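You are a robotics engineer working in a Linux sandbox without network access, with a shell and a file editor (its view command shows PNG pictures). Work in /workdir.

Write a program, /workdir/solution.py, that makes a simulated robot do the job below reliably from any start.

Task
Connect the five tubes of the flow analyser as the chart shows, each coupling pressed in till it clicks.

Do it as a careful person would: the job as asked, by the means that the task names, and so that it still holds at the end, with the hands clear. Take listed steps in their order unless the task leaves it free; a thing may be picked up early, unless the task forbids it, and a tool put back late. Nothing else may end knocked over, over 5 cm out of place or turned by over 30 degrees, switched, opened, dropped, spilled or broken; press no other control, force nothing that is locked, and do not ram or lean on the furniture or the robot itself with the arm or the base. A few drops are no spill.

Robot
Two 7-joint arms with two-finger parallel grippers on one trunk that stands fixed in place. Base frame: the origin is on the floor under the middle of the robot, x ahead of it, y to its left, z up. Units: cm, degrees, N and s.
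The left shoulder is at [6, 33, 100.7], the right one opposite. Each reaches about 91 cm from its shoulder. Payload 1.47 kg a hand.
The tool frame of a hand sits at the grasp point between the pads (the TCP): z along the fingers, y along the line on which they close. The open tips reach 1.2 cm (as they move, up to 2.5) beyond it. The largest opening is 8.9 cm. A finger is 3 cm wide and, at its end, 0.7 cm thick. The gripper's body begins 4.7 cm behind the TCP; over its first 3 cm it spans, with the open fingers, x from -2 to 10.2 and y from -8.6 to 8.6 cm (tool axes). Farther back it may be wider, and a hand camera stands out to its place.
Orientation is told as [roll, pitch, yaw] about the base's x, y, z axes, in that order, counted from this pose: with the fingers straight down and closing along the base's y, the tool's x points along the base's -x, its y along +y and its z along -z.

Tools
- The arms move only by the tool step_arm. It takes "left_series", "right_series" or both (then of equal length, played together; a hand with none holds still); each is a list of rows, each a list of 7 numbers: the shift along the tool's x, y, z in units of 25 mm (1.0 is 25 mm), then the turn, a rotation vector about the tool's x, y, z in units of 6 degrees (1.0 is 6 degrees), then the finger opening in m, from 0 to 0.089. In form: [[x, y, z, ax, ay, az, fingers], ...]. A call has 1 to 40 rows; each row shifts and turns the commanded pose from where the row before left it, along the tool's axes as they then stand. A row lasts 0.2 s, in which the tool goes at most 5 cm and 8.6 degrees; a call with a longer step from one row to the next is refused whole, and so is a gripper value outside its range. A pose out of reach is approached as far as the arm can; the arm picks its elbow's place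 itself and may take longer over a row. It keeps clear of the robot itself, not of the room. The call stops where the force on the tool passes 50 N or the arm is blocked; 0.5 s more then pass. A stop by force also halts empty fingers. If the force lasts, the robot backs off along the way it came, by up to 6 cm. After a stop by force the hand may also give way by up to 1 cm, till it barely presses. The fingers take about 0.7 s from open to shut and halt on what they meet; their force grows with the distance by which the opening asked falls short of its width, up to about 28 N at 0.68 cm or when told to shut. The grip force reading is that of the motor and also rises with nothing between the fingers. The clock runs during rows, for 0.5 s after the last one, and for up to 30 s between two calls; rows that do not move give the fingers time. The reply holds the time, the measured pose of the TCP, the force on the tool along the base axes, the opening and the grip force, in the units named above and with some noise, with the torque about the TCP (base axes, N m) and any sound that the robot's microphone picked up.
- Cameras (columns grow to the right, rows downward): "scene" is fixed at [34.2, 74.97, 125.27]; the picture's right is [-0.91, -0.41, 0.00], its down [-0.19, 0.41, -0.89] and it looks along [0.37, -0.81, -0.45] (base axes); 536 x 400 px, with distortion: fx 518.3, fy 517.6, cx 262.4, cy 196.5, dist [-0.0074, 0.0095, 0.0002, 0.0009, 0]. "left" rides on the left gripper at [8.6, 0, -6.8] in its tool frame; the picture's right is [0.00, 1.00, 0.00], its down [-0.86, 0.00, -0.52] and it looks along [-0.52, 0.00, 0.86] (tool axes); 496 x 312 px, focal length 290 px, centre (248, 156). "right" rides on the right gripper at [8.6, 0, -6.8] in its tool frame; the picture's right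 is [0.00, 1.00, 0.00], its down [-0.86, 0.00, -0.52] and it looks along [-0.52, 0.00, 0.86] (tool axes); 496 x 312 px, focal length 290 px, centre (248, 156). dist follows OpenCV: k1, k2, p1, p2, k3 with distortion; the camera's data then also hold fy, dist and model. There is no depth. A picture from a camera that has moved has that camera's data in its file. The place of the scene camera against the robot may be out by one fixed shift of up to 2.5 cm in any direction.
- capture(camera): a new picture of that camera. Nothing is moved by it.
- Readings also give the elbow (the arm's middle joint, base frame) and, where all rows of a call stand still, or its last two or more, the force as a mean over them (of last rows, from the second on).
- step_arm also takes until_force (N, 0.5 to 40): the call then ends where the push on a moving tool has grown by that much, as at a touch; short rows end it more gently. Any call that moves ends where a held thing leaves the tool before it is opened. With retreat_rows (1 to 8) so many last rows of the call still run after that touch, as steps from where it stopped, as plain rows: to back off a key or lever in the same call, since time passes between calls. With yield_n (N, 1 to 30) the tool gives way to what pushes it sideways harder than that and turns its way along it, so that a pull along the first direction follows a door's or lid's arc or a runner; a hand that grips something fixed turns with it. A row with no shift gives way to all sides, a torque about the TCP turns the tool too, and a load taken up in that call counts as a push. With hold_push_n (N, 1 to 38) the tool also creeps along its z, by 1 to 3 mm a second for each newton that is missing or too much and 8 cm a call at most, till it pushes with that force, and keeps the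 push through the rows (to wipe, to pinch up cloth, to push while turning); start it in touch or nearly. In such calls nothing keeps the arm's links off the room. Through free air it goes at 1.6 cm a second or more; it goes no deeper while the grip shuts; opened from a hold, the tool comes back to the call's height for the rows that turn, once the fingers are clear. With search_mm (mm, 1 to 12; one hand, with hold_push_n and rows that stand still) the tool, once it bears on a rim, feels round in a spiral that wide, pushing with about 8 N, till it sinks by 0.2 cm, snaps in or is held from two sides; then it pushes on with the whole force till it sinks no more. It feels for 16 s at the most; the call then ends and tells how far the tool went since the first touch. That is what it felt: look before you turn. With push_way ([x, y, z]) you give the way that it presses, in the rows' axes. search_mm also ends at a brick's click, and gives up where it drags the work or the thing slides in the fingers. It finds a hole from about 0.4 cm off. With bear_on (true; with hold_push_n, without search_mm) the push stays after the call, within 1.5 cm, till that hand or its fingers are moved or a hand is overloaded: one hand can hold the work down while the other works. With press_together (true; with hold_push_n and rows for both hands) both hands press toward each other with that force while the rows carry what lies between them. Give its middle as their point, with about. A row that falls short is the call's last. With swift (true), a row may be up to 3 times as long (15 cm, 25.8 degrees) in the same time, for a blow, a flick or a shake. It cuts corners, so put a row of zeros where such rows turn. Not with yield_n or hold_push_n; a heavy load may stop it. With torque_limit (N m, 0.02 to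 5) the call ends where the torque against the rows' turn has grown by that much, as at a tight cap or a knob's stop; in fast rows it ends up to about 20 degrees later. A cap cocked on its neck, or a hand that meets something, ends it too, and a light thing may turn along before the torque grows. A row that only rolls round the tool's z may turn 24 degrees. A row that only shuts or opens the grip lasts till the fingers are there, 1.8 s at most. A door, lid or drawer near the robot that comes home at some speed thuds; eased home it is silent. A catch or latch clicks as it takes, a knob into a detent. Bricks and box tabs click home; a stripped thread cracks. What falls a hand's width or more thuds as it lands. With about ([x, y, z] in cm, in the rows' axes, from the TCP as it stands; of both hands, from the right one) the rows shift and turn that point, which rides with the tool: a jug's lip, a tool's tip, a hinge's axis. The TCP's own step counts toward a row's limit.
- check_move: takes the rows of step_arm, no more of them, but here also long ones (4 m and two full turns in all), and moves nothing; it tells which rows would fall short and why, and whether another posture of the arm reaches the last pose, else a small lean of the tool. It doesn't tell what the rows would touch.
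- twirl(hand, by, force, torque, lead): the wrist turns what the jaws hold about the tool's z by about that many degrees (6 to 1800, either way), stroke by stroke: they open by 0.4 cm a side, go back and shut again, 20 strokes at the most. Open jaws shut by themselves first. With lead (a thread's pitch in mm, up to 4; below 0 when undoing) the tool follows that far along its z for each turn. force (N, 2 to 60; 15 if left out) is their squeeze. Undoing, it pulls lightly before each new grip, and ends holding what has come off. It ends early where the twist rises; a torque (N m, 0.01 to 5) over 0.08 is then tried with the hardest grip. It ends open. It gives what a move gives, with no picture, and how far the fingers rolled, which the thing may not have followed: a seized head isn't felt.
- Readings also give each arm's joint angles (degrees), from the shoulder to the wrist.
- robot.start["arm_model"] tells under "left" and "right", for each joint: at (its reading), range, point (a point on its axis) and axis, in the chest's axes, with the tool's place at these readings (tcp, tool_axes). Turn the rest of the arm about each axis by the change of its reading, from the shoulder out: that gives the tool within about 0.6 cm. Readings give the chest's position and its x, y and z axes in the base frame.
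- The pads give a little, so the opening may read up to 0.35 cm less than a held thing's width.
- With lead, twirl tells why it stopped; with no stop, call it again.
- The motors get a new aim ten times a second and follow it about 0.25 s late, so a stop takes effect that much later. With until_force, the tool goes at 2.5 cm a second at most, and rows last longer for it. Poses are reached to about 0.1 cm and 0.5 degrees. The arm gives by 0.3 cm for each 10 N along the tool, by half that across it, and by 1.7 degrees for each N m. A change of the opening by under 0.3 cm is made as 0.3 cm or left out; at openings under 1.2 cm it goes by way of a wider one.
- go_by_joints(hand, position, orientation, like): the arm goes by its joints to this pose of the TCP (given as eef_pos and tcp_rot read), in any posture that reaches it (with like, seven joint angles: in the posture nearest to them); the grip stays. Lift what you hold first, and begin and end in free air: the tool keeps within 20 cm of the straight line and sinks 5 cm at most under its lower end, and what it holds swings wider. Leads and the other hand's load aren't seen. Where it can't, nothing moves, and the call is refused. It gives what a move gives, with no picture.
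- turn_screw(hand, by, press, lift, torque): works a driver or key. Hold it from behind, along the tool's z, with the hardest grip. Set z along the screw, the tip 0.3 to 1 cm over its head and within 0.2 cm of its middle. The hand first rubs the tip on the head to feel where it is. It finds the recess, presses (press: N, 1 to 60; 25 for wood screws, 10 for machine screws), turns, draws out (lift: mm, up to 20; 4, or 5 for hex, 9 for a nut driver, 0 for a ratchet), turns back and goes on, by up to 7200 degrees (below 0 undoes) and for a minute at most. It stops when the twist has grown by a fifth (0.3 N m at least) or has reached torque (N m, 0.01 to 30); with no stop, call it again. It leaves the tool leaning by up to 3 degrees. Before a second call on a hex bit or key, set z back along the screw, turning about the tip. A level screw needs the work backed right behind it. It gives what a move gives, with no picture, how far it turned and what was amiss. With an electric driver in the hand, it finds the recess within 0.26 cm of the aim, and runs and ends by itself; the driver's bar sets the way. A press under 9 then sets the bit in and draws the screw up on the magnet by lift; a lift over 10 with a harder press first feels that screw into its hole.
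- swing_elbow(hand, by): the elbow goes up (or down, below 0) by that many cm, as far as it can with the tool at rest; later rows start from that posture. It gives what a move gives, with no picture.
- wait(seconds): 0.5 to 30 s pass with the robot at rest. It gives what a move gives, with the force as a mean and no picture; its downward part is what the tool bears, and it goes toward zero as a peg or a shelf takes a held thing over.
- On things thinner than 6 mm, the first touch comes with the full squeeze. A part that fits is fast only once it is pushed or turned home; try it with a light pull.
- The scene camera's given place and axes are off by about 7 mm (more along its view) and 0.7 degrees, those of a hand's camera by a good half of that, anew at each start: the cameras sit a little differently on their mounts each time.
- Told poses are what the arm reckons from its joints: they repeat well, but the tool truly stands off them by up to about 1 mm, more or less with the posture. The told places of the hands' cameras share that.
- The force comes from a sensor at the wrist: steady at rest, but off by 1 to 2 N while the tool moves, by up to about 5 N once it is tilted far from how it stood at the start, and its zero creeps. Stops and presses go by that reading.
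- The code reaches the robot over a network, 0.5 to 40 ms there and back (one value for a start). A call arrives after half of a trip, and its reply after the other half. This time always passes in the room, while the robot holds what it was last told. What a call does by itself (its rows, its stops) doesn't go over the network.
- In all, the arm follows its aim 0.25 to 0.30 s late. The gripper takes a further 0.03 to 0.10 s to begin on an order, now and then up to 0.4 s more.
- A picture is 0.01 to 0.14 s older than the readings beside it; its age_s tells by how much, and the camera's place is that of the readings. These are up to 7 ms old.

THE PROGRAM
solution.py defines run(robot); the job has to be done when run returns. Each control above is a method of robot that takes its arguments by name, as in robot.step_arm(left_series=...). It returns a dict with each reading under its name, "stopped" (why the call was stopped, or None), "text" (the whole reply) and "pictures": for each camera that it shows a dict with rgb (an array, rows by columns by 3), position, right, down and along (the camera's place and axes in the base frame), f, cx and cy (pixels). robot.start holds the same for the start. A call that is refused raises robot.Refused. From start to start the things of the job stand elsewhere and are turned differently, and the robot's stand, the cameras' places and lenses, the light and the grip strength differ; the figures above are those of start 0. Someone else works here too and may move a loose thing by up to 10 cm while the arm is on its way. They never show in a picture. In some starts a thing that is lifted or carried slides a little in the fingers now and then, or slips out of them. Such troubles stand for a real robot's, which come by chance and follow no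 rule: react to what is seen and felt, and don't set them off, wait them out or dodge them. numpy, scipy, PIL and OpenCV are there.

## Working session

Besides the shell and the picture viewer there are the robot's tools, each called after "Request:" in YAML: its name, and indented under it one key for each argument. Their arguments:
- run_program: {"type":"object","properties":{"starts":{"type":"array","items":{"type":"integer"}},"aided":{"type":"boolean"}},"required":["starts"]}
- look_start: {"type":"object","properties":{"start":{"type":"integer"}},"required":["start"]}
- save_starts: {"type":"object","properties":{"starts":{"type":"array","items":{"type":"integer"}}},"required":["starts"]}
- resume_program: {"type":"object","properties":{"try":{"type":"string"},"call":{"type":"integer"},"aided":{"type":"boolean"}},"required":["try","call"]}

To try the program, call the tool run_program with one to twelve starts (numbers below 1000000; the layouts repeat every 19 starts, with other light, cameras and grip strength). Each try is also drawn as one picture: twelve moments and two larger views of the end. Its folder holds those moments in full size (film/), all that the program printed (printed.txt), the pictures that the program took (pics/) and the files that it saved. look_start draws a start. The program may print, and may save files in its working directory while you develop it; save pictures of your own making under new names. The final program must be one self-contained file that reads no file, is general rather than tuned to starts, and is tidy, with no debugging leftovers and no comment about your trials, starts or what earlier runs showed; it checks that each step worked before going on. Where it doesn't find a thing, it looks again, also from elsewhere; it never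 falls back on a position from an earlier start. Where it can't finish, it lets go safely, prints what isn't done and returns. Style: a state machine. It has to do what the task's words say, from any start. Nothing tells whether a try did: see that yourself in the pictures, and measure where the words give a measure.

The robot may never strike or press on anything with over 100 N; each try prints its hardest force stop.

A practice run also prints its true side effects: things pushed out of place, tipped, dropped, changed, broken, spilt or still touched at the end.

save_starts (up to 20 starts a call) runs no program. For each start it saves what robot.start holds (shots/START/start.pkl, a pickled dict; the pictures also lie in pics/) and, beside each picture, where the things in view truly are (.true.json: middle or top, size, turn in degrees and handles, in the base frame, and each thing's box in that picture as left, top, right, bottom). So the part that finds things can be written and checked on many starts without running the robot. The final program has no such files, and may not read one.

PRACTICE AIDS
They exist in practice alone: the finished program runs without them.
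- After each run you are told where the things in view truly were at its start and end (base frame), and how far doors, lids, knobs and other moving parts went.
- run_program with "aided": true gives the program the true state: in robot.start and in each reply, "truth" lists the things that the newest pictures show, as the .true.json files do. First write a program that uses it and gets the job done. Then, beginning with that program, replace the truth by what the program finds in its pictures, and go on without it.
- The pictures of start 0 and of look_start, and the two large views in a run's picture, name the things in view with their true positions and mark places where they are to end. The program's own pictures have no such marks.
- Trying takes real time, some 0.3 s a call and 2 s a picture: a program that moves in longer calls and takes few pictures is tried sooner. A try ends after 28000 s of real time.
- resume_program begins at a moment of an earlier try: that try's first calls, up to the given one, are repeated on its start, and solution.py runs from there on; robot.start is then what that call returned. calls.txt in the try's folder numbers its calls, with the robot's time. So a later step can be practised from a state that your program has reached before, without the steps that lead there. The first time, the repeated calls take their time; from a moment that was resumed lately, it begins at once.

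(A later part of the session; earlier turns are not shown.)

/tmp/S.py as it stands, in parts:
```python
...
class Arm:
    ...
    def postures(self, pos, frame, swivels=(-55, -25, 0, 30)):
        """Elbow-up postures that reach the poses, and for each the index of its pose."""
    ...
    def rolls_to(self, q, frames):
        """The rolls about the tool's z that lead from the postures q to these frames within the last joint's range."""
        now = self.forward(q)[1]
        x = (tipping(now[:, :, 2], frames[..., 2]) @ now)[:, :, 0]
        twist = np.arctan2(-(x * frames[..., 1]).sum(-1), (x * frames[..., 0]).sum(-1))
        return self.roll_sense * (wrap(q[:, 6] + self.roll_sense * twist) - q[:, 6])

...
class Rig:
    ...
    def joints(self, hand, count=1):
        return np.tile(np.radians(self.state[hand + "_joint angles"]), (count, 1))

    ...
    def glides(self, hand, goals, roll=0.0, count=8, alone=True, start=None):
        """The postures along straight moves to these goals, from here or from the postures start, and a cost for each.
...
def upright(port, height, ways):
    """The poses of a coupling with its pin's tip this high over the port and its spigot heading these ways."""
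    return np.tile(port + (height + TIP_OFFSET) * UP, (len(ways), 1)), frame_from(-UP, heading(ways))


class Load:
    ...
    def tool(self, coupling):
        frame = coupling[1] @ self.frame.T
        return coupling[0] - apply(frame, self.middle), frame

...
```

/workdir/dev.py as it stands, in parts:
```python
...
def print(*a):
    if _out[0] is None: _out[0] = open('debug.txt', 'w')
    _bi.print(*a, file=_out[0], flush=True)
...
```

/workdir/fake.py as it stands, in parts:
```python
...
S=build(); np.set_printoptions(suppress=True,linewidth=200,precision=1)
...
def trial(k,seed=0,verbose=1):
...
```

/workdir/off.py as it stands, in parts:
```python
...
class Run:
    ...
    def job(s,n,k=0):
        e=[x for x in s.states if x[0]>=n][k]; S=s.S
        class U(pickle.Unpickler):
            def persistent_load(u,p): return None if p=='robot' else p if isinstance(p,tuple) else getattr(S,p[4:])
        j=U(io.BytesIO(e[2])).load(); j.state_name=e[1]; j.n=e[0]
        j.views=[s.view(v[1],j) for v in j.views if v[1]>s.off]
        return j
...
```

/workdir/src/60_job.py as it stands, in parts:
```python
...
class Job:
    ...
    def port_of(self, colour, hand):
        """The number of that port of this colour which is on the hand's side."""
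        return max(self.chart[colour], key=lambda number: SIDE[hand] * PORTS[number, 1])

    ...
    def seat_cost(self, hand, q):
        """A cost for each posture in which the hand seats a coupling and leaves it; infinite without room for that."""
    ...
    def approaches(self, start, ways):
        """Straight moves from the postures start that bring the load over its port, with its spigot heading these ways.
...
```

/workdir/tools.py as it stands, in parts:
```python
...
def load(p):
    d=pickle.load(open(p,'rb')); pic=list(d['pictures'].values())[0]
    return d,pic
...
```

```bash
cd /workdir; cat src/00_head.py src/20_arm.py; cat fake.py; cat dev.py
```

```text
"""Connects the five tubes of the flow analyser as its chart shows.

One hand pinches a tube and lifts it, so that its couplings hang free. The other hand takes
each coupling by its top end, sets it over its port and presses it in till it clicks.
Lengths are in cm and angles in radians, unless a name says otherwise.
"""
import itertools

import cv2
import numpy as np
from scipy import ndimage, sparse
from scipy.optimize import least_squares
from scipy.sparse.csgraph import connected_components, dijkstra, minimum_spanning_tree
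from scipy.spatial import cKDTree
from scipy.spatial.transform import Rotation

HANDS = ("left", "right")
OTHER = {"left": "right", "right": "left"}
SIDE = {"left": 1.0, "right": -1.0}
COLOURS = ("red", "orange", "yellow", "green", "blue")
X, Y, UP = np.eye(3)

# The analyser, measured from the middle of its row of ports (back, left, up).
PORT_PITCH = 4.0
PORTS = np.array([[0.0, (4.5 - k) * PORT_PITCH, 0.0] for k in range(10)])
TABLE_LEVEL, TABLE_EDGE = -5.0, -13.5
FIXTURES = {
    "table": ((TABLE_EDGE - 2, -50, -80), (70, 50, TABLE_LEVEL)),
    "wall": ((-100, -200, -80), (100, -51, 150)),
    "cabinet": ((0, 52, -80), (100, 200, 150)),
    "case": ((-2.75, -20.8, -6), (14.0, 20.8, 0)),
    "pump": ((6.5, 10.5, -1), (13.5, 17.5, 1.8)),
    "coil": ((8.8, -6.5, -1), (11.5, 6.5, 2.3)),
    "heater and cell": ((7.0, -19.9, -1), (13.0, -8.4, 2.6)),
    "left rail": ((-3.0, 25.2, -6), (24.3, 27.7, -2.9)),
    "right rail": ((-1.0, -27.7, -6), (16.8, -25.2, -2.9)),
    "feet": ((4.5, -23.3, -6), (6.9, 23.3, -4.5)),
    "left rail's feet": ((-5.0, 25.2, -6), (26.3, 27.7, -4.5)),
    "right rail's feet": ((-3.0, -27.7, -6), (19.0, -25.2, -4.5)),
}
GROUNDS = ["table", "case", "left rail", "right rail"]

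# The chart, measured from the middle of its row of dots (into the board, left, up its slope).
CHART_PITCH, CHART_LEAN = 3.78, np.radians(30)
CHART_BOARD = (0, -21.2, -14.6), (12, 21.2, 16)

# A coupling, measured from the middle of its body, and its tube.
BODY_HALF, BODY_RADIUS, TIP_OFFSET = 1.5, 0.75, 2.75
SPIGOT_OFFSET, SPIGOT_REACH = 0.15, 1.35
TUBE_LENGTH, TUBE_RADIUS = 30.0, 0.19
SEATED_DEPTH = 1.15

# The hand, in its tool frame.
FINGER_TIP = 2.47
CAMERA_AT = np.array([8.6, 0.0, -6.8])
CAMERA_AXES = np.array([[0.0, -0.856, -0.517], [1.0, 0.0, 0.0], [0.0, -0.517, 0.856]])
FINGERS_DOWN = np.diag([-1.0, 1.0, -1.0])


class Setback(Exception):
    """A step didn't work out, and the job has to take stock."""


# ---------------------------------------------------------------- the arms and the room

def hand_balls(opening):
    """Balls (x, y, z, radius in the tool frame) that fill a hand with this opening."""
    pad, knuckle = opening / 2, 3.9 + 0.45 * opening
    balls = [(9.2, 0, -8.3, 1.9), (6.4, 0, -10.3, 1.3), (-4.0, 0, -10.2, 2.4),
             (0, 0, -16, 4.0), (0, 0, -20, 4.0), (0, 0, -25.5, 4.4)]
    for s in (-1, 1):
        balls += [(0, s * 2.8, -7.3, 2.7), (0, s * 1.8, -12, 3.8), (0, s * knuckle, -4.5, 1.4),
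                  (0, s * (pad + knuckle + 0.7) / 2, -2.9, 1.4)]
        for x in (-1, 1):
            balls += [(1.2 * x, s * (pad + 0.33), FINGER_TIP - 0.33, 0.33),
                      (0.9 * x, s * (pad + 0.65), 0.7, 0.65), (0.9 * x, s * (pad + 0.7), -0.9, 0.7)]
    return np.array(balls, float)


def finger_gap(points, opening):
    """How far points, given in the tool frame, lie outside the fingers and the space between them."""
    x, y, z = np.moveaxis(points, -1, 0)
    outer = opening / 2 + np.interp(z, [-4.5, -2, 1.3, 1.4], [4.5, 2.4, 1.3, 0.65])
    return np.max([np.abs(x) - np.interp(z, [-4.7, -4], [3.7, 1.5]), np.abs(y) - outer, z - FINGER_TIP], axis=0)


def string_of_balls(a, b, radius):
    return np.insert(np.linspace(a, b, 2 + int(norm(b - a) / 2)), 3, radius, axis=1)


def place_balls(balls, pos, frame):
    return pos[..., None, :] + balls[:, :3] @ np.swapaxes(frame, -1, -2)


class Arm:
    """Kinematics and bulk of one arm, for many postures at a time."""

    LINK_RADII = np.array([6.0, 5.5, 5.5, 5.2, 5.2, 5.0, 5.0, 5.0, 5.0, 4.5, 4.5, 4.8])

    def __init__(self, model, chest, chest_axes):
        base = np.array(chest_axes, float).T
        self.at = np.radians(model["at"])
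        self.low, self.high = np.radians(model["range"]).T
        self.point = np.array(model["point"]) @ base.T + chest
        self.axis = unit(np.array(model["axis"]) @ base.T)
        self.skew = np.array([np.cross(np.eye(3), a) for a in self.axis])
        self.tcp = base @ model["tcp"] + chest
        self.frame = Rotation.from_matrix(base @ np.array(model["tool_axes"]).T).as_matrix()
        self.shoulder = self.point[0]
        self.mirror = np.sign(self.axis[0, 2])
        self.roll_sense = np.sign(self.axis[6] @ self.frame[:, 2])

    def forward(self, q):
        """Tool positions, tool frames, and a point and the direction of each joint's axis."""
        n = len(q)
        turn, shift = np.tile(np.eye(3), (n, 1, 1)), np.zeros((n, 3))
        points, axes = np.empty((n, 7, 3)), np.empty((n, 7, 3))
        sin, cos = np.sin(q - self.at)[..., None, None], np.cos(q - self.at)[..., None, None]
        for i, skew in enumerate(self.skew):
            points[:, i], axes[:, i] = turn @ self.point[i] + shift, turn @ self.axis[i]
            turn = turn @ (np.eye(3) + sin[:, i] * skew + (1 - cos[:, i]) * (skew @ skew))
            shift = points[:, i] - turn @ self.point[i]
        return turn @ self.tcp + shift, turn @ self.frame, points, axes

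    def inverse(self, pos, frame, q, steps, swivel=None):
        """Postures near q that reach the poses, and which of them do. The third joint is drawn to swivel."""
        for k in range(steps + 1):
            at, turned, points, axes = self.forward(q)
            error = np.hstack([pos - at, 20 * turn_between(turned, frame)])
            size = norm(error)
            if k == steps:
                return q, size < 0.2
            columns = np.concatenate([np.cross(axes, at[:, None] - points), 20 * axes], axis=2)
            jacobian = columns.transpose(0, 2, 1)
            drift = np.zeros_like(q)
            if swivel is not None and k < steps - 5:
                drift[:, 2] = 0.3 * (swivel - q[:, 2])
            wanted = error[..., None] - jacobian @ drift[..., None]
            damped = jacobian @ columns + (0.1 + size)[:, None, None] * np.eye(6)
            change = drift + (columns @ np.linalg.solve(damped, wanted))[..., 0]
            change *= np.minimum(1, 0.4 / (np.abs(change).max(axis=1, keepdims=True) + 1e-9))
            q = np.clip(q + change, self.low, self.high)

    def postures(self, pos, frame, swivels=(-55, -25, 0, 30)):
        """Elbow-up postures that reach the poses, and for each the index of its pose."""
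        index = np.repeat(np.arange(len(pos)), len(swivels))
        swivel = np.tile(np.radians(swivels), len(pos))
        pos, frame = pos[index], frame[index]
        q = np.tile(np.radians([0.0, 20, 0, 100, 0, 60, 0]), (len(pos), 1))
        q[:, 0] = bearing(pos - 25 * frame[:, :, 2] - self.shoulder) * self.mirror - 0.7 * swivel
        q[:, 2] = swivel
        _, turned, _, axes = self.forward(q)
        x = (tipping(frame[:, :, 2], turned[:, :, 2]) @ frame)[:, :, 0]
        q[:, 6] = np.arctan2((np.cross(turned[:, :, 0], x) * axes[:, 6]).sum(1), (turned[:, :, 0] * x).sum(1))
        q, reached = self.inverse(pos, frame, np.clip(q, self.low, self.high), 32, swivel)
        return q[reached], index[reached]

    def follow(self, q, goal, count, roll=0.0):
        """The postures that straight moves from the postures q to the goals pass through, and which moves are made."""
        start, way, made = self.forward(q)[:2], [], np.ones(len(q), bool)
        for share in np.arange(1, count + 1) / count:
            after, reached = self.inverse(*between(start, goal, share, roll), q, 4)
            made &= reached & (np.abs(after - q).max(axis=1) < 0.8)
            q = after
            way.append(q)
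        return np.stack(way, axis=1), made

    def rolls_to(self, q, frames):
        """The rolls about the tool's z that lead from the postures q to these frames within the last joint's range."""
        now = self.forward(q)[1]
        x = (tipping(now[:, :, 2], frames[..., 2]) @ now)[:, :, 0]
        twist = np.arctan2(-(x * frames[..., 1]).sum(-1), (x * frames[..., 0]).sum(-1))
        return self.roll_sense * (wrap(q[:, 6] + self.roll_sense * twist) - q[:, 6])

    @staticmethod
    def plain(q):
        """Whether each posture is one that a move by the joints is sure to end in: no bent-back wrist, no folded elbow."""
        return (q[..., 5] > np.radians(-15)) & (q[..., 3] < np.radians(146))

    def plainer(self, q):
        """For each posture, the first plain one that the arm comes to as it tips its fingers down."""
        way, _ = self.follow(q, tipped_down(self.forward(q)[:2], 0.3), 6)
        way = np.concatenate([q[:, None], way], axis=1)
        steady = np.cumsum(np.abs(np.diff(way, axis=1, prepend=way[:, :1])).max(axis=2) > 0.8, axis=1) == 0
        return way[np.arange(len(q)), (self.plain(way) & steady).argmax(axis=1)]

    def awkwardness(self, pos, frame):
        """A rough cost for each tool pose, from where it puts the wrist and how it bends it."""
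        fingers = frame[:, :, 2]
        wrist = pos - norm(self.tcp - self.point[5]) * fingers - self.shoulder
        outward = (unit(wrist * [1, 1, 0]) * fingers).sum(-1)
        cost = np.interp(norm(wrist), [28, 38, 61, 69, 71.5], [12, 0, 0, 4, 12]) + np.interp(fingers[:, 2], [-0.2, 0.3, 1], [0, 2, 8])
        across = -np.sign(self.shoulder[1]) * bearing(wrist)
        return cost + np.interp(outward - fingers[:, 2], [-0.5, 0.6], [10, 0]) + np.interp(across, [0.6, 1.2], [0, 10])

    def strain(self, q):
        """A cost for postures that are near a joint's limit or nearly stretched."""
        room = np.minimum(q - self.low, self.high - q)
        return (np.maximum(0, 1 - room / np.radians([25, 25, 25, 75, 25, 25, 25])) ** 2).sum(-1)

    def balls(self, q, opening):
        """Centres and radii of balls that fill the arm and its hand."""
        pos, frame, points, axes = self.forward(q)
        shoulder, elbow, wrist = points[:, 0], points[:, 3], points[:, 4]
        out, upper, hinge, fore, flank = (self.mirror * s * axes[:, i] for i, s in zip(range(1, 6), (-1, 1, -1, 1, -1)))
        crook = wrist - 34.25 * fore
        links = [shoulder + 10 * upper - 8 * out, shoulder + 19 * upper, elbow, elbow + 5 * hinge, elbow + 10 * hinge,
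                 (elbow + crook) / 2 + 10 * hinge + 5 * fore, crook + 10 * fore + 8 * hinge, crook + 11 * fore,
                 crook + 19 * fore, wrist - 8 * fore + 5 * flank, wrist + 8 * flank, wrist]
        hand = hand_balls(opening)
        centres = np.concatenate([np.stack(links, axis=1), place_balls(hand, pos, frame)], axis=1)
        return centres, np.concatenate([self.LINK_RADII, hand[:, 3]])


class Room:
    """The things that the arms keep clear of, as named boxes."""

    def __init__(self):
        self.boxes = {}

    def put(self, name, low, high, origin=np.zeros(3), axes=np.eye(3)):
        low, high = np.array(low, float), np.array(high, float)
        self.boxes[name] = (origin + axes @ (low + high) / 2, axes, (high - low) / 2)

    def distances(self, points, names=None):
        """The signed distance of each point from each box, along a new last axis."""
        out = []
        for name in names or self.boxes:
            centre, axes, half = self.boxes[name]
            beyond = np.abs((points - centre) @ axes) - half
            out.append(norm(np.maximum(beyond, 0)) + np.minimum(beyond.max(axis=-1), 0))
        return np.stack(out, axis=-1)

    def hides(self, name, eye, points):
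        """Whether this box stands between the eye and each point."""
        centre, axes, half = self.boxes[name]
        start, way = (eye - centre) @ axes, (points - eye) @ axes + 1e-9
        near, far = (-half - start) / way, (half - start) / way
        enters, leaves = np.minimum(near, far).max(axis=-1), np.maximum(near, far).min(axis=-1)
        return (enters < leaves) & (enters < 1) & (leaves > 0)

    def gaps(self, centres, radii, names=None):
        return (self.distances(centres, names) - radii[:, None]).min(axis=-2)


def gap_between(balls, others):
    (a, ra), (b, rb) = balls, others
    squares = (a * a).sum(-1)[..., None] + (b * b).sum(-1)[..., None, :] - 2 * a @ np.swapaxes(b, -1, -2)
    return (np.sqrt(np.maximum(squares, 0)) - ra[:, None] - rb).min(axis=(-1, -2), initial=99)

"""kinematic dry run of the planners: python3 fake.py layouts..."""
from off import *
import time,traceback
S=build(); np.set_printoptions(suppress=True,linewidth=200,precision=1)
class Fake:
    class Refused(Exception): pass
    def __init__(s,st):
        s.start=dict(st); s.st=dict(st); s.t=0; s.arms=S.Rig(s).arms; s.q={h:np.radians(st[h+'_joint angles']) for h in S.HANDS}; s.shut=lambda h:0; s.mingap=99
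    def reply(s,**k):
        for h in S.HANDS:
            p,f,_,_=s.arms[h].forward(s.q[h][None]); s.st[h+'_eef_pos']=p[0].tolist(); s.st[h+'_tcp_rot']=S.angles_from_frame(f[0]).tolist(); s.st[h+'_joint angles']=np.degrees(s.q[h]).tolist()
        return {**s.st,'stopped':None,'text':'','heard':None,'t':s.t,**k}
    def go_by_joints(s,hand,like,**k):
        if like[5]<-20: print('   J6',round(like[5]))
        s.q[hand]=np.radians(like); s.t+=2.3; return s.reply()
    def step_arm(s,**k):
        text=''; dt=0
        for h in S.HANDS:
            rows=k.get(h+'_series')
            if not rows: continue
            p,f,_,_=s.arms[h].forward(s.q[h][None]); d=0.5
            for r in rows:
                assert S.norm(np.array(r[:3]))<=2 and S.norm(np.array(r[3:6]))<=1.43,r
                p=p+f[0]@r[:3]*2.5; f=f@S.rotation(np.radians(6)*np.array(r[3:6])); d+=max(0.2,S.norm(np.array(r[:3])) if 'until_force' in k else 0)
                q,ok=s.arms[h].inverse(p,f,s.q[h][None],5); s.q[h]=q[0]
                if not ok[0]: text='out of reach'; print('   OUT OF REACH',h); break
            s.st[h+'_gripper_width']=s.shut(h) if r[6]==0 else r[6]*100; dt=max(dt,d)
        s.t+=dt
        return s.reply(text=text,heard='snap' if 'search_mm' in k else None)
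class Dummy:
    def __init__(s,rig,h): s.tool=rig.pose(h); s.eye=s.tool[0]+s.tool[1]@S.CAMERA_AT
S.Rig.look=lambda s,h:Dummy(s,h)
S.Pinch.offset=lambda s,v:np.zeros(3); S.Load.measure=lambda s,*v:0; S.Analyser.offset=lambda s,v:np.zeros(3)
S.fit_body=lambda v,c,g,s,slack=0:(g,[1]); S.pin_evidence=lambda *a:1; S.oriented=lambda v,c,k:(k,5)
HOOK=None
def emptied(t):
    E=S.Tube.__new__(S.Tube); E.course=E.points=E.body_points=np.zeros((0,3)); E.bodies=[]; E.colour=t.colour; return E
def trial(k,seed=0,verbose=1):
    st,V,A=calibrated(S,k); r=Fake(st); job=S.Job(r); rig=job.rig; job.analyser=A; rig.room.boxes.update(room_of(S,V,A).boxes); rnd=np.random.default_rng(seed)
    job.chart=dict(red=(0,3),yellow=(1,4),blue=(2,5),green=(6,7),orange=(8,9)); W=[V[i] for i in (0,1,4,5,6,9,10,11)]
    T=traces(S,k)[2]; E=S.Tube.__new__(S.Tube); E.points=E.body_points=np.zeros((0,3)); E.bodies=[]; E.colour='red'; job.trace=lambda:job.present; job.trace.__name__='trace'
    def survey():
        if len(job.seated)==10: return job.finish
        n=[job.look(h,*p) for h in S.HANDS for p in job.SURVEY]
        if not job.seated and verbose: print('  eyes',[None if v is None else A.to_local(v.eye).round().astype(int).tolist() for v in n])
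        job.tubes={c:t if job.open_ports(c) else emptied(t) for c,t in T.items()}; job.note_loose_things(); return job.pinch
    job.survey=survey
    rest={}
    def truth():
        h=job.hold; end=h.ends[0]; tool=rig.pose(h.hand); key=(id(h),end[1]); keep.append(h)
        if key not in rest:
            side,L=end; d=S.unit(side+rnd.normal(0,0.3,3))
            pin=S.about(d,np.array(rnd.choice([-1,1])*np.pi/2+rnd.normal(0,0.5 if L<9 else 3)))@S.UP
            f=S.frame_from(pin-(pin@d)*d,-d); f=S.rotation(rnd.normal(0,0.3,3))@f
            rest[key]=d,f,(L+1.35-h.stub(L))*rnd.uniform(0.8,1),rnd.uniform(4.8,7.5)
        d,f,reach,ell=rest[key]; d=tool[1]@d; l=S.unit(d-(reach/ell)**2*S.UP)
        return h.joint(tool,end)+reach*l,S.tipping(d,l)@tool[1]@f
    keep=[]
    S.find_couplings=lambda *a:[(truth(),5,3)]
    costs=[]; _p=job.presentation
    def pres(s):
        r=_p(s); costs.extend([stay[0],r[0]]); return r
    stay=[0]; _t=job.takes
    def takes(c,h,s):
        r=_t(c,h,s)
        if len(s)==150: stay[0]=r[0].min()
        return r
    job.takes=takes
    job.presentation=pres
    spent={}; state=survey; o=[]; cur=['']
    def shut(h):
        if job.load and job.load.hand==h: return 1.5
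        if job.hold and job.hold.hand==h: return 1.5 if job.hold.load else 0.3
        return {'pinch':0.3,'take':1.5}.get(cur[0],0)
    r.shut=shut
    while state:
        name=cur[0]=state.__name__; t=time.time(); t0=r.t; before=job.coupling
        if HOOK: HOOK(name,job,r)
        try: state=state()
        except S.Setback as e:
            o.append('\n     SETBACK(%s) %s\n   '%(name,e)); job.setbacks+=1; c=(job.load or job.hold); state=job.recover
            if c is None: break
            for n in job.chart[c.colour]: job.note_seated(n,c.colour)
        spent[name]=spent.get(name,0)+r.t-t0
        if name=='inspect' and job.coupling and before: o.append('d%.0f/%.0f°'%(S.norm(job.coupling[0]-before[0]),np.degrees(S.norm(S.turn_between(before[1],job.coupling[1])))))
        if name=='pinch' and job.hold: o.append('\n   %s %s %.0f:'%(job.hold.colour,job.hold.hand,job.hold.ends[-1][1]))
        if name=='inspect' and job.coupling: o.append('L%.0f/%.0f°'%(job.hold.ends[0][1],np.degrees(np.arccos(-job.coupling[1][2,2]))))
        if name=='present': o.append('P%.0f(%s)'%(time.time()-t,','.join('%.0f'%c for c in costs))); costs.clear()
        if name in('ease','change_ends','try_again'): o.append(name.upper())
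        if name=='take' and job.load: o.append('take%s s%.0f%s'%((A.to_local(job.load.coupling(rig.pose(job.load.hand))[0])-S.PORTS[job.port_of(job.load.colour,job.load.hand)]).round().astype(int).tolist(),np.degrees(np.arctan2(-job.load.frame[0,2],job.load.frame[2,2])),'+' if job.load.frame[0,0]>0 else '-'))
        if name=='plug' and job.load: o.append('way%.0f%s'%(np.degrees(S.bearing(job.load.coupling(rig.pose(job.load.hand))[1][:,0])),'e' if job.hold else ''))
    print(k,' '.join(o),'\n   t',round(r.t),{k:round(v) for k,v in spent.items()})
if __name__=='__main__':
    for k in sys.argv[1:]:
        t=time.time(); trial(int(k)); print('   real',round(time.time()-t))


# ======== DEV ========
import pickle as _pk, time as _time, sys as _sys, os as _os, traceback as _tb, builtins as _bi, copy as _copy, io as _io
np.set_printoptions(precision=2, suppress=True, linewidth=200)
_out = [None]
def print(*a):
    if _out[0] is None: _out[0] = open('debug.txt', 'w')
    _bi.print(*a, file=_out[0], flush=True)
class _Log:
    def __init__(self, robot, n=0):
        self.r = robot; self.start = robot.start; self.Refused = robot.Refused; self.n = n; self.t0 = _time.time()
        self.f = open('log.pkl', 'wb'); _pk.dump(('start', {}, robot.start), self.f); self.t = robot.start.get('t', 0); self.truth = None
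    def __getattr__(self, name):
        fn = getattr(self.r, name)
        def call(**kw):
            self.n += 1
            try:
                rep = fn(**kw)
            except self.Refused as e:
                _pk.dump((name, kw, 'REFUSED ' + str(e)), self.f); self.f.flush()
                print('   [%d] %s REFUSED %s' % (self.n, name, str(e)[:100])); raise
            _pk.dump((name, kw, rep), self.f); self.f.flush()
            self.t = rep.get('t', self.t); self.truth = rep.get('truth', self.truth)
            if name == 'go_by_joints':
                d = np.array(rep[kw['hand'] + '_joint angles']) - kw['like']
                if np.abs(d).max() > 12: print('   [%d] posture off' % self.n, d.round())
            if 'leant' in rep.get('text', ''): _bi.print('LEANT', self.n); print('   [%d] LEANT' % self.n)
            if rep.get('stopped') or rep.get('heard') or 'out of reach' in rep.get('text', ''):
                print('   [%d] t%.0f %s stopped=%s heard=%s %s' % (self.n, self.t, name, str(rep.get('stopped'))[11:90], rep.get('heard'), 'OUT OF REACH' if 'out of reach' in rep.get('text', '') else ''), rep.get('right the tool went', ''), *[l for l in rep.get('text', '').split('\n') if 'first touch' in l])
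            return rep
        return call
class _P(_pk.Pickler):
    def persistent_id(self, o):
        if isinstance(o, _Log): return 'robot'
        if isinstance(o, type) and globals().get(o.__name__) is o: return 'cls:' + o.__name__
        if isinstance(o, View): return ('view', o.n)
class _U(_pk.Unpickler):
    def persistent_load(self, p):
        if p == 'robot': return self.robot
        if isinstance(p, tuple): return p
        return globals()[p[4:]]
_look = Rig.look
def _look2(self, hand):
    v = _look(self, hand); v.n = self.robot.n; v.truth = self.robot.truth; return v
Rig.look = _look2
def _true(job, c):
    T = [t for t in (job.rig.robot.truth or []) if t['name'] == job_colour(job) + ' coupling']
    if not T: return ''
    t = min(T, key=lambda t: norm(np.array(t['centre']) - c[0]))
    mid = np.array(t['centre']) - 0.3 * c[1][:, 0] - 0.62 * c[1][:, 2]
    return 'err %s tilt %.0f/%s yaw %.0f/%s' % ((c[0] - mid) @ c[1], np.degrees(np.arccos(-c[1][2, 2])), t.get('tilt'), np.degrees(bearing(c[1][:, 1])) % 180, t.get('yaw'))
def job_colour(job): return (job.load or job.hold).colour
_fit = fit_body
def fit_body(views, colour, guess, spread, slack=1.5):
    c, s = _fit(views, colour, guess, spread, slack)
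    if 0.2 < spread[0] < 1: print('     fit', s, 'moved', (c[0] - guess[0]) @ guess[1], np.degrees(turn_between(guess[1], c[1]) @ guess[1]).round())
    return c, s
_meas = Load.measure
def _meas2(self, view, random, least):
    r = _meas(self, view, random, least); print('     slid %.2f' % r); return r
Load.measure = _meas2
_ta = Job.try_again
_close = Job.close_on
def _close2(self, hand, p):
    print('     pinch', p.spot.colour, hand, 'at', self.analyser.to_local(p.spot.point), 'cost %.1f from_end %.1f tilt %.0f' % (p.cost, p.spot.from_end, np.degrees(np.arccos(-p.pose[1][2, 2]))), p.in_tool)
    try: _close(self, hand, p)
    finally: print('     closed w', self.rig.width(hand), 'off', (self.rig.pose(hand)[0] - p.pose[0]) @ p.pose[1])
Job.close_on = _close2
_mb = Job.approaches
def _mb2(self, start, ways):
    r = _mb(self, start, ways)
    if len(ways) == 48: print('     approach %.1f' % r[3].min())
    return r
Job.approaches = _mb2
_cp = Job.clear_port
def _cp2(self, *a):
    print('     CLEAR'); _cp(self, *a)
Job.clear_port = _cp2
if 'stir' in _FAULTS:
    _dist = Tube.distance
    _plug = Job.plug
    def plug(self):
        port = self.port(self.port_of(self.load.colour, self.load.hand))
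        self.clear_port(port, bearing(self.load.coupling(self.rig.pose(self.load.hand))[1][None, :, 0]), [])
        pos, frame = self.rig.pose(self.load.hand); self.rig.glide({self.load.hand: (pos + 2 * UP, frame)})
        return _plug(self)
    Job.plug = plug
if 'half' in _FAULTS:
    _carry = Job.carry
    def carry(self):
        if len(self.seated) == 1 and not getattr(self, 'faulted', 0): self.faulted = 1; raise Setback('FAULT')
        return _carry(self)
    Job.carry = carry
_pres = Job.presentation
def _pres2(self, s):
    r = _pres(self, s)
    print('     presentation', r[0], *(() if r[0] == np.inf else ('roll %.0f' % np.degrees(r[2]), 'fingers', r[1][1][:, 2], 'to', self.analyser.to_local(r[3][0]), 'pin', r[3][1][:, 2])))
    return r
Job.presentation = _pres2
def _run(self, state=None):
    state = state or self.find_analyser; log = self.rig.robot; f = open('states.pkl', 'wb'); t0 = _time.time()
    while state:
        b = _io.BytesIO(); _P(b).dump(self); _pk.dump((log.n, state.__name__, b.getvalue()), f); f.flush()
        print('== %s [%d] t%.0f real%.0f' % (state.__name__, log.n, log.t, _time.time() - t0))
        name = state.__name__
        if name == _STOP or log.t > _TMAX: break
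        try:
            before = self.coupling
            state = state()
            if name == 'inspect' and self.coupling is not None:
                if before is not None: print('     vs predicted', self.coupling[0] - before[0], np.degrees(turn_between(before[1], self.coupling[1])).round(), 'views', len(self.views))
                tool = self.rig.pose(self.hold.hand); c = self.coupling
                print('     at', self.analyser.to_local(c[0]), 'pin', c[1][:, 2], 'spigot', c[1][:, 0], 'vs hang', c[0] - self.hold.hanging(tool, self.hold.ends[0]), 'len %.1f' % self.hold.ends[0][1], _true(self, c), 'views', len(self.views))
            if name in ('take', 'plug') and self.load:
                port = self.port_of(self.load.colour, self.load.hand); cc = self.load.coupling(self.rig.pose(self.load.hand))
                print('     port', port + 1, self.load.hand, 'in hand', self.load.middle, 'slant %.0f%s' % (np.degrees(np.arctan2(-self.load.frame[0, 2], self.load.frame[2, 2])), '+' if self.load.frame[0, 0] > 0 else '-'), 'way %.0f' % np.degrees(bearing(cc[1][:, 0])) if name == 'plug' else '', 'w', self.rig.width(self.load.hand), 'at', self.analyser.to_local(cc[0]) - PORTS[port])
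            if name == 'survey': print('     seated', sorted(k + 1 for k in self.seated), {c: (len(t.points), len(t.bodies)) for c, t in self.tubes.items()})
        except Setback as setback:
            print('SETBACK', setback); _bi.print('t%.0f' % log.t, setback); self.setbacks += 1; state = self.recover
            if self.setbacks > _SETBACKS: break
    _bi.print('seated', len(self.seated), 'setbacks', self.setbacks, 't', round(log.t))
def run(robot):
    try:
        if _RESUME:
            import base64, zlib
            n, name, blob = _pk.loads(zlib.decompress(base64.b64decode(_RESUME))); log = _Log(robot, n)
            u = _U(_io.BytesIO(blob)); u.robot = log; job = u.load(); job.views = []
            if 'left_eef_pos' in robot.start: job.rig.state = robot.start
            _run(job, getattr(job, name))
        else: _run(Job(_Log(robot)))
    except Exception:
        print(_tb.format_exc()); _bi.print(_tb.format_exc()[-600:])
```

```bash
cd /workdir; cat src/30_rig.py
```

```text
# ---------------------------------------------------------------- moving

class Rig:
    """The robot: its readings, and moves that are checked against the room, the other arm and loose things."""

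    MARGIN, LEAST_MARGIN = 3.5, 1.5
    # A start and a stop spread over one swing of a hanging tube leave it at rest.
    EASING = np.array([0.1, 0.2, 0.2, 0.2, 0.2, 0.1])

    def __init__(self, robot):
        self.robot, self.state = robot, robot.start
        chest = np.array(self.state["chest position"])
        self.arms = {h: Arm(self.state["arm_model"][h], chest, self.state["chest axes"]) for h in HANDS}
        self.asked = {h: min(8.9, self.width(h)) for h in HANDS}
        self.cameras = {h: Camera(h) for h in HANDS}
        self.random = np.random.default_rng(0)
        self.room = Room()
        self.room.put("trunk", [-20, -13, -100], [11, 13, 25], chest)
        self.loops = self.loose = np.zeros((0, 4))

    def pose(self, hand):
        return np.array(self.state[hand + "_eef_pos"]), frame_from_angles(self.state[hand + "_tcp_rot"])

    def joints(self, hand, count=1):
        return np.tile(np.radians(self.state[hand + "_joint angles"]), (count, 1))

    def width(self, hand):
        return self.state[hand + "_gripper_width"]

    def heard(self, sound):
        return sound in str(self.state.get("heard"))

    def balls(self, hand, q=None, opening=None):
        return self.arms[hand].balls(self.joints(hand) if q is None else q, self.asked[hand] if opening is None else opening)

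    def room_gaps(self, hand, q, opening=None):
        return self.room.gaps(*self.balls(hand, q, opening))

    def link_gap(self, hand, q):
        """For each posture, the room that the arm has behind its hand."""
        centres, radii = self.balls(hand, q)
        count = len(Arm.LINK_RADII)
        return self.room.gaps(centres[:, :count], radii[:count]).min(axis=1)

    def loops_gap(self, balls):
        return gap_between(balls, (self.loops[:, :3], self.loops[:, 3]))

    def gaps(self, hand, q):
        """For each posture, its distance from each box of the room, from the other arm and, last, from loose things."""
        balls = self.balls(hand, q)
        return np.column_stack([self.room.gaps(*balls), gap_between(balls, self.balls(OTHER[hand])),
                                gap_between(balls, (self.loose[:, :3], self.loose[:, 3])) + 2])

    def look(self, hand):
        picture = self.robot.capture(camera=hand)["pictures"][hand]
        return View(picture, self.cameras[hand], self.pose(hand), self.width(hand))

    def still_rows(self, hand, count, **options):
        self.state = self.robot.step_arm(**{hand + "_series": [[0] * 6 + [self.asked[hand] / 100]] * count}, **options)

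    def fingers(self, hand, opening):
        if opening != self.asked[hand]:
            self.asked[hand] = opening
            self.still_rows(hand, 2)

    def shut(self, hand):
        """Shuts a hand that should be empty; if something is between its fingers, draws back from that first."""
        for _ in range(3):
            self.fingers(hand, 0)
            if self.width(hand) < 0.12:
                break
            self.empty(hand)

    def let_go(self, hand, opening, distance=9.0):
        """Opens the hand and draws it clear; if a tube holds it back, it goes back and tries another way."""
        self.fingers(hand, opening)
        start = self.pose(hand)
        for attempt in range(4):
            if self.withdraw(hand, distance, 0.3 * attempt):
                break
            self.glide({hand: between(start, self.pose(hand), 0.4)}, step=1.0, until_force=5)
        if not Arm.plain(self.joints(hand))[0]:
            self.tip_down(hand, 1.2)

    def empty(self, hand):
        """Lets go, and then opens wide with the fingers down, so that nothing stays hanging on them."""
        self.let_go(hand, 3.5)
        self.fingers(hand, 7)
        self.tip_down(hand, 0.3)

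    def glide(self, goals, rolls=None, step=3.0, turn=0.13, eased=False, **options):
        """Moves the hands in straight lines to their goals, in steps of this size. Tells whether they got there."""
        starts, rolls = {h: self.pose(h) for h in goals}, {**dict.fromkeys(HANDS, 0.0), **(rolls or {})}
        spans = [max(norm(goal[0] - starts[h][0]) / step,
                     (norm(turn_between(starts[h][1], goal[1] @ about(UP, -rolls[h]))) + abs(rolls[h])) / turn)
                 for h, goal in goals.items()]
        count, done = max(1, int(np.ceil(max(spans)))), 0.0
        for steps in np.array_split(np.full(count, 1 / count), (count + 34) // 35):
            shares = done + np.cumsum([0, *np.convolve(steps, self.EASING if eased else 1)])
            done = shares[-1]
            if not self.play({h: [between(starts[h], goal, share, rolls[h]) for share in shares] for h, goal in goals.items()},
                             **options):
                return False
        return all(self.is_at(h, goal) for h, goal in goals.items())

    def play(self, ways, **options):
        """Moves each hand from the first of its poses through the others. Tells whether nothing stopped it."""
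        series = {}
        for hand, poses in ways.items():
            pos, frame = map(np.array, zip(*poses))
            to_tool = np.swapaxes(frame[:-1], 1, 2)
            shift = apply(to_tool, np.diff(pos, axis=0)) / 2.5
            spin = apply(to_tool, turn_between(frame[:-1], frame[1:])) / np.radians(6)
            series[hand + "_series"] = np.insert(np.hstack([shift, spin]), 6, self.asked[hand] / 100, axis=1).tolist()
        self.state = self.robot.step_arm(**series, **options)
        return not (self.state["stopped"] or "out of reach" in self.state["text"])

    def is_at(self, hand, goal):
        pos, frame = self.pose(hand)
        return norm(pos - goal[0]) < 0.7 and norm(turn_between(frame, goal[1])) < 0.06

    def glides(self, hand, goals, roll=0.0, count=8, alone=True, start=None):
        """The postures along straight moves to these goals, from here or from the postures start, and a cost for each.

        The cost is infinite if the way isn't clear. The other arm counts only if this one moves alone.
        """
        arm = self.arms[hand]
        way, made = arm.follow(self.joints(hand, len(goals[0])) if start is None else start, goals, count, roll)
        cost, heeded = np.full(len(made), np.inf), np.s_[:, :-1 if alone else -2]
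        if made.any():
            now = self.gaps(hand, self.joints(hand))[heeded]
            gaps = self.gaps(hand, way[made].reshape(-1, 7))[heeded].reshape(made.sum(), count, -1)
            clear = (gaps > np.minimum(self.LEAST_MARGIN, now - 0.3)).all(axis=(1, 2))
            strain = arm.strain(way[made])
            tight = np.maximum(0, self.MARGIN - gaps[:, count // 2:].min(axis=(1, 2)))
            cost[made] = np.where(clear, 4 * strain[:, -1] + 2 * strain.max(axis=1) + tight, np.inf)
        return way, cost

    def withdraw(self, hand, distance, veer):
        """Draws the hand back by up to this distance, along its fingers or veering off them. Tells whether nothing held it."""
        pos, frame = self.pose(hand)
        aside = heading(np.array(self.random.uniform(-np.pi, np.pi)))
        wanted = distance * frame @ unit(veer * aside - UP)
        shifts = (wanted + self.random.normal(0, 0.2 * distance, (60, 3))) * self.random.uniform(0.3, 1, (60, 1))
        shifts[0], rolls = wanted, self.random.normal(0, veer, 60)
        goals = pos + shifts, frame @ about(UP, rolls)
        cost = self.glides(hand, goals, rolls, count=4)[1] + norm(shifts - wanted)
        if cost.min() == np.inf:
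            return True
        self.glide({hand: pick(goals, cost.argmin())}, step=0.5, turn=0.05, until_force=4)
        return not self.state["stopped"]

    def tip_down(self, hand, most):
        """Tips the fingers to within this angle of straight down, and so that the wrist isn't bent back."""
        pos, frame = self.pose(hand)
        shifts = self.random.normal(0, 3, (100, 3))
        goals = tipped_down((pos + shifts, np.tile(frame, (100, 1, 1))), self.random.uniform(0.3, most, 100))
        way, cost = self.glides(hand, goals, count=5)
        cost += 0.3 * norm(shifts) + 20 * ~Arm.plain(way[:, -1])
        if cost.min() < np.inf:
            self.glide({hand: pick(goals, cost.argmin())})

    def reach(self, hand, pos, frame, cost):
        """Takes the hand through free air to the best of these poses. Tells whether it could."""
        q, index = self.arms[hand].postures(pos, frame)
        gap = self.gaps(hand, q).min(axis=1)
        total = cost[index] + 4 * self.arms[hand].strain(q) + 0.4 * norm(q - self.joints(hand))
        total += 0.3 * np.maximum(0, self.MARGIN + 4 - gap)
        fit = (gap > self.MARGIN) & Arm.plain(q)
        return any(self.travel(hand, q[i]) for i in [i for i in np.argsort(total) if fit[i]][:6])

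    def route(self, hand, goal):
        """Postures that lead clear of everything from the present one to the goal, or None."""
        arm, start = self.arms[hand], self.joints(hand)[0]
        needed = np.minimum(self.MARGIN, self.gaps(hand, np.array([start, goal])).min(axis=0) - 0.15)

        def clear(a, b):
            way = np.linspace(a, b, 3 + int(np.abs(b - a) @ [14, 14, 10, 10, 6, 6, 3]))
            return (self.gaps(hand, way) > needed).all()

        if clear(start, goal):
            return [goal]
        ahead, behind = [], []
        for spread in (0.15, 0.3, 0.5, 0.8):
            vias = start + self.random.uniform(0, 1, (150, 1)) * (goal - start)
            vias = np.clip(vias + self.random.normal(0, spread, vias.shape), arm.low + 0.1, arm.high - 0.1)
            vias = vias[(self.gaps(hand, vias) > needed + 1).all(axis=1) & Arm.plain(vias)]
            for via in sorted(vias, key=lambda v: norm(v - start) + norm(v - goal))[:50]:
                first, second = clear(start, via), clear(via, goal)
                if first and second:
                    return [via, goal]
                ahead += [via] * int(first)
                behind += [via] * int(second)
        pairs = sorted(itertools.product(ahead, behind), key=lambda pair: norm(pair[0] - pair[1]))
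        return next(([a, b, goal] for a, b in pairs[:100] if clear(a, b)), None)

    def travel(self, hand, goal):
        """Takes the arm to this posture by its joints. Tells whether there was a way."""
        way = self.route(hand, goal)
        return way is not None and all(self.swing(hand, q) for q in way)

    def swing(self, hand, goal, depth=0):
        """One straight move of the joints, halved where the tool would sweep too wide or the robot declines."""
        start = self.joints(hand)[0]
        pos, frame, _, _ = self.arms[hand].forward(np.linspace(start, goal, 13))
        sag = min(pos[0, 2], pos[-1, 2]) - pos[:, 2].min()
        if depth == 3 or (segment_distance(pos, pos[0], pos[-1]).max() < 12 and sag < 3):
            try:
                self.state = self.robot.go_by_joints(hand=hand, position=pos[-1].tolist(), like=np.degrees(goal).tolist(),
                                                     orientation=angles_from_frame(frame[-1]).tolist())
            except self.robot.Refused:
                if depth == 3:
                    return False
            else:
                if self.state["stopped"]:
                    raise Setback(f"the {hand} arm was stopped on its way")
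                return True
        return all(self.swing(hand, q, depth + 1) for q in ((start + goal) / 2, goal))

    def look_from(self, hand, eye, target, scatter=4.0):
        """A view of the target from near this eye, or None."""
        count = 120
        shifts = self.random.normal(0, scatter, (count, 3)) * self.random.uniform(0, 1.5, (count, 1))
        swings = self.random.normal(0, 0.4, count)
        poses = camera_pose(eye + shifts, target, heading(swings) + 0.3 * UP)
        return self.look(hand) if self.reach(hand, *poses, norm(shifts) / 2 + np.abs(swings)) else None

    def look_round(self, hand, target, distance, earlier):
        """A view of the target from this distance and from another side than the earlier views, or None."""
        count = 200
        rise = self.random.uniform(0.05, 0.9, count)[:, None]
        sides = bearing(self.arms[hand].shoulder - target) + self.random.uniform(-1.1, 1.1, count)
        ways = np.cos(rise) * heading(sides) + np.sin(rise) * UP
        eyes = target + distance * ways
        cost = np.zeros(count)
        before = [unit(view.eye - target) for view in earlier]
        for way in before:
            cost += 25 * np.maximum(0, 0.6 - norm(ways - way))
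        if len(before) > 1:
            cost += 10 * np.maximum(0, 0.3 - np.abs(ways @ unit(np.cross(*before[-2:]))))
        centres, radii = self.balls(OTHER[hand])
        sight = np.linspace(target + 4 * ways, eyes, 10, axis=1)
        cost += 3 * np.maximum(0, 3 - gap_between((sight, np.zeros(10)), (centres[0], radii)))
        past_fingers = 0.25 * self.random.choice([-1, 1], (count, 1)) * heading(sides + np.pi / 2) - 0.05 * UP
        return self.look(hand) if self.reach(hand, *camera_pose(eyes, target + distance * past_fingers, UP), cost) else None

    def park(self, hand):
        """Takes the hand out of the way, high up beside the robot's chest."""
        home = self.arms[hand].shoulder + [36, -4 * SIDE[hand], 10]
        if norm(self.pose(hand)[0] - home) > 8:
            shifts = self.random.normal(0, 3, (60, 3))
            frames = frame_from(self.random.normal(0, 0.2, (60, 3)) + [0.7, 0, -0.7], UP)
            if not self.reach(hand, home + shifts, frames, norm(shifts) / 2):
                raise Setback(f"the {hand} hand can't get out of the way")
```

```bash
cd /workdir; sed -n 475,500p src/60_job.py; cat > t_ease.py <<'EOF'
import fake, pickle, sys, copy
from fake import *
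def hook(name,job,r):
    if name=='carry':
        hand=job.load.hand
        ways=np.linspace(-np.pi,np.pi,48,endpoint=False)
        above,tw,way,cost=job.approaches(job.rig.joints(hand,48),ways)
        print('carry',job.load.colour,hand,'hold' if job.hold else '','q',np.degrees(job.rig.joints(hand)[0]).round(),'best %.1f'%cost.min())
        if cost.min()==np.inf:
            rig=job.rig; load=job.load
            port=job.port(job.port_of(load.colour,hand))
            seats=load.tool(S.upright(port,-S.SEATED_DEPTH,ways))
            q,index=rig.arms[hand].postures(*seats)
            sc=job.seat_cost(hand,q)
            print('   seats any posture', np.sort(sc)[:5], np.degrees(ways[index[np.argsort(sc)[:5]]]))
            for i in np.argsort(sc)[:3]: print('     ',np.degrees(q[i]).round())
            rolls=rig.arms[hand].rolls_to(rig.joints(hand,48),above[1])
            w,c=rig.glides(hand,above,rolls,count=10,alone=not job.hold)
            print('   glide',c.round(0)); print('   seat',job.seat_cost(hand,way[:,-1]).round(0))
fake.HOOK=hook
trial(int(sys.argv[1]))
EOF
OMP_NUM_THREADS=1 python3 t_ease.py 6
```

```text
    def present(self):
        """Leaves the coupling as it hangs if the free hand can take it well, and else turns and moves it."""
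        rig, hold, count = self.rig, self.hold, 150
        self.check_hold()
        self.rounds += 1
        seatings = self.seatings()
        copies = np.tile(self.coupling[0], (count, 1)), np.tile(self.coupling[1], (count, 1, 1))
        cost, _, postures, slants, turns = self.takes(copies, rig.joints(hold.hand, count), self.random.choice(seatings, count))
        stay = cost.min() + self.exposure(hold, rig.pose(hold.hand), self.coupling[0])
        self.grips = [(postures[i], slants[i], turns[i]) for i in np.argsort(cost)[:5] if cost[i] < np.inf]
        if stay < 4 + 2.5 * self.rounds and self.rounds < 7:
            return self.take
        move, goal, roll, coupling = self.presentation(seatings) if self.rounds < 6 else (np.inf,) * 4
        if self.spare_end and (min(stay, move) > self.HARD_TAKE or self.rounds > 3):
            return self.change_ends
        if stay < move + 2 and self.rounds < 7:
            return self.take
        if move == np.inf:
            raise Setback(f"the {hold.colour} coupling can't be brought where it can be taken")
        self.make_way(goal, roll)
        self.move_hold(goal, roll)
        self.coupling = coupling
        return self.inspect

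    def make_way(self, goal, roll):
  eyes [[2, 10, 39], [14, 20, 34], [8, 36, 34], [-7, 27, 35], [2, -10, 39], [14, -20, 34], [8, -36, 34], [-7, -27, 35]]
carry orange right hold q [  55.   24.  -58.  128.  124.   65. -143.] best 2.9
carry orange left  q [ 55.  60. -54.  62.  73.  85. -58.] best inf
   seats any posture [0.9 1.2 1.2 1.3 1.5] [-60.  -67.5 -52.5 -15.   -7.5]
      [ 21.  69.  33.  61.  14.  19. -63.]
      [ 22.  72.  32.  52.  19.  30. -71.]
      [ 20.  68.  33.  66.   4.  10. -47.]
   glide [inf inf inf inf inf inf inf inf inf inf inf inf inf inf inf  2. inf inf inf inf inf inf inf inf inf inf inf inf inf inf inf inf inf inf inf inf inf inf inf inf inf inf inf inf inf inf inf inf]
   seat [inf inf inf inf inf  5.  3.  3.  5. inf  5. inf inf inf inf inf inf inf inf inf inf inf inf inf inf inf inf inf inf inf inf inf inf inf inf inf inf inf inf inf inf inf inf inf inf inf inf inf]
carry orange left  q [ 53.  58. -50.  74.  95.  72.  48.] best inf
   seats any posture [0.9 1.2 1.2 1.3 1.5] [-60.  -67.5 -52.5 -15.   -7.5]
      [ 21.  69.  33.  61.  14.  19. -63.]
      [ 22.  72.  32.  52.  19.  30. -71.]
      [ 20.  68.  33.  66.   4.  10. -47.]
   glide [inf inf inf inf inf inf inf inf inf inf inf inf inf inf inf  2. inf inf inf inf inf inf inf inf inf inf inf inf inf inf inf inf inf inf inf inf inf inf inf inf inf inf inf inf inf inf inf inf]
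   seat [inf inf inf  5.  5.  5. inf  5.  5. inf inf inf inf inf inf inf inf inf inf inf inf inf inf inf inf inf inf inf inf inf inf inf inf inf inf inf inf inf inf inf inf inf inf inf inf inf inf inf]
carry orange left  q [ 57.  53. -52.  77.  92.  81. -77.] best inf
   seats any posture [0.9 1.2 1.2 1.3 1.5] [-60.  -67.5 -52.5 -15.   -7.5]
      [ 21.  69.  33.  61.  14.  19. -63.]
      [ 22.  72.  32.  52.  19.  30. -71.]
      [ 20.  68.  33.  66.   4.  10. -47.]
   glide [inf inf inf inf inf inf inf inf inf inf inf inf inf inf inf  2. inf inf inf inf inf inf inf inf inf inf inf inf inf inf inf inf inf inf inf inf inf inf inf inf inf inf inf inf inf inf inf inf]
   seat [inf inf inf inf inf inf inf inf inf inf inf inf inf inf inf inf inf inf inf inf inf inf inf inf inf inf inf inf inf inf inf inf inf inf inf inf inf inf inf inf inf inf inf inf inf inf inf inf]
carry orange left  q [ 54.  60. -56.  65.  84.  82.   1.] best inf
   seats any posture [0.9 1.2 1.2 1.3 1.5] [-60.  -67.5 -52.5 -15.   -7.5]
      [ 21.  69.  33.  61.  14.  19. -63.]
      [ 22.  72.  32.  52.  19.  30. -71.]
      [ 20.  68.  33.  66.   4.  10. -47.]
   glide [inf inf inf inf inf inf inf inf inf inf inf inf inf inf inf  2. inf inf inf inf inf inf inf inf inf inf inf inf inf inf inf inf inf inf inf inf inf inf inf inf inf inf inf inf inf inf inf inf]
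   seat [inf inf inf  5. inf inf inf  5. inf inf inf inf inf inf inf inf inf inf inf inf inf inf inf inf inf inf inf inf inf inf inf inf inf inf inf inf inf inf inf inf inf inf inf inf inf inf inf inf]
carry green right hold q [  57.   34.  -55.  126.  142.   67. -141.] best 3.7
carry green left  q [ 21.  38.  15.  85. -13.  52.  -2.] best 2.5
carry yellow left hold q [  56.   19.  -30.  112.  -23.    5. -113.] best 3.1
carry yellow right  q [ 49.  33. -33.  91.  19.  57.  88.] best 1.9
carry red left hold q [ 29.  47.  29.  84. -99.  88. -62.] best 0.7
carry red right  q [  6.  46.  19.  72. -14.  59. -23.] best 2.3
carry blue left hold q [ 41.  39. -24. 103. 130.  58.  61.] best inf
   seats any posture [0. 0. 0. 0. 0.] [-180.  -172.5 -165.    90.    90. ]
      [  7.  42.  29.  99. -95.  32. 103.]
      [  9.  43.  29.  98. -91.  39. 106.]
      [ 12.  44.  29.  94. -86.  46. 108.]
   glide [inf inf inf inf inf inf inf inf inf inf inf inf inf inf inf inf inf inf inf inf inf inf inf inf inf inf inf inf inf inf inf inf inf inf inf inf inf inf inf inf inf inf inf inf inf inf inf inf]
   seat [inf inf inf inf inf inf inf inf inf inf inf inf inf inf inf inf inf inf inf inf inf inf inf inf inf inf inf inf inf inf inf inf inf inf inf  3.  2.  2. inf inf inf inf inf inf inf inf inf inf]
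carry blue left hold q [ 61.  38. -47.  82.  42.  59.  84.] best 3.7
carry blue right  q [ -9.  15.  33. 117.  32.  19.  -8.] best 0.4
All five tubes are connected.
6 
   orange right 25: L5/76° P2(inf,7) d1/10° L5/96° P0() take[-2, 11, 44] s49+ L31/71° P1() take[-2, 10, 15] s3+ way-7e EASE EASE EASE 
     SETBACK(ease) the left hand has no way to port 9
    EASE 
   green right 27: L27/77° P2(inf,5) d0/9° L27/78° P1() take[0, 2, 16] s32+ L31/87° P1() take[1, 4, 13] s-9+ way-15e way-60 
   yellow left 25: L5/10° P2(inf,5) d0/1° L5/27° P1() take[-2, 10, 33] s54+ L31/101° P2(inf,7) d0/4° L31/103° P1() take[0, -5, 20] s60- way83e way45 
   red left 25: L5/104° P1() take[-1, -2, 33] s-3+ L31/84° P1() take[-1, -10, 15] s9- way38e way8 
   blue left 23: L7/132° P1() take[0, 10, 31] s-9+ L31/118° P1() take[2, -5, 11] s43- EASE way90e way-7 
   t 847 {'survey': 103, 'pinch': 60, 'lift': 79, 'dangle': 40, 'inspect': 126, 'trace': 0, 'present': 30, 'take': 109, 'hand_over': 50, 'carry': 83, 'plug': 52, 'leave': 81, 'ease': 21, 'recover': 11, 'finish': 2}
```

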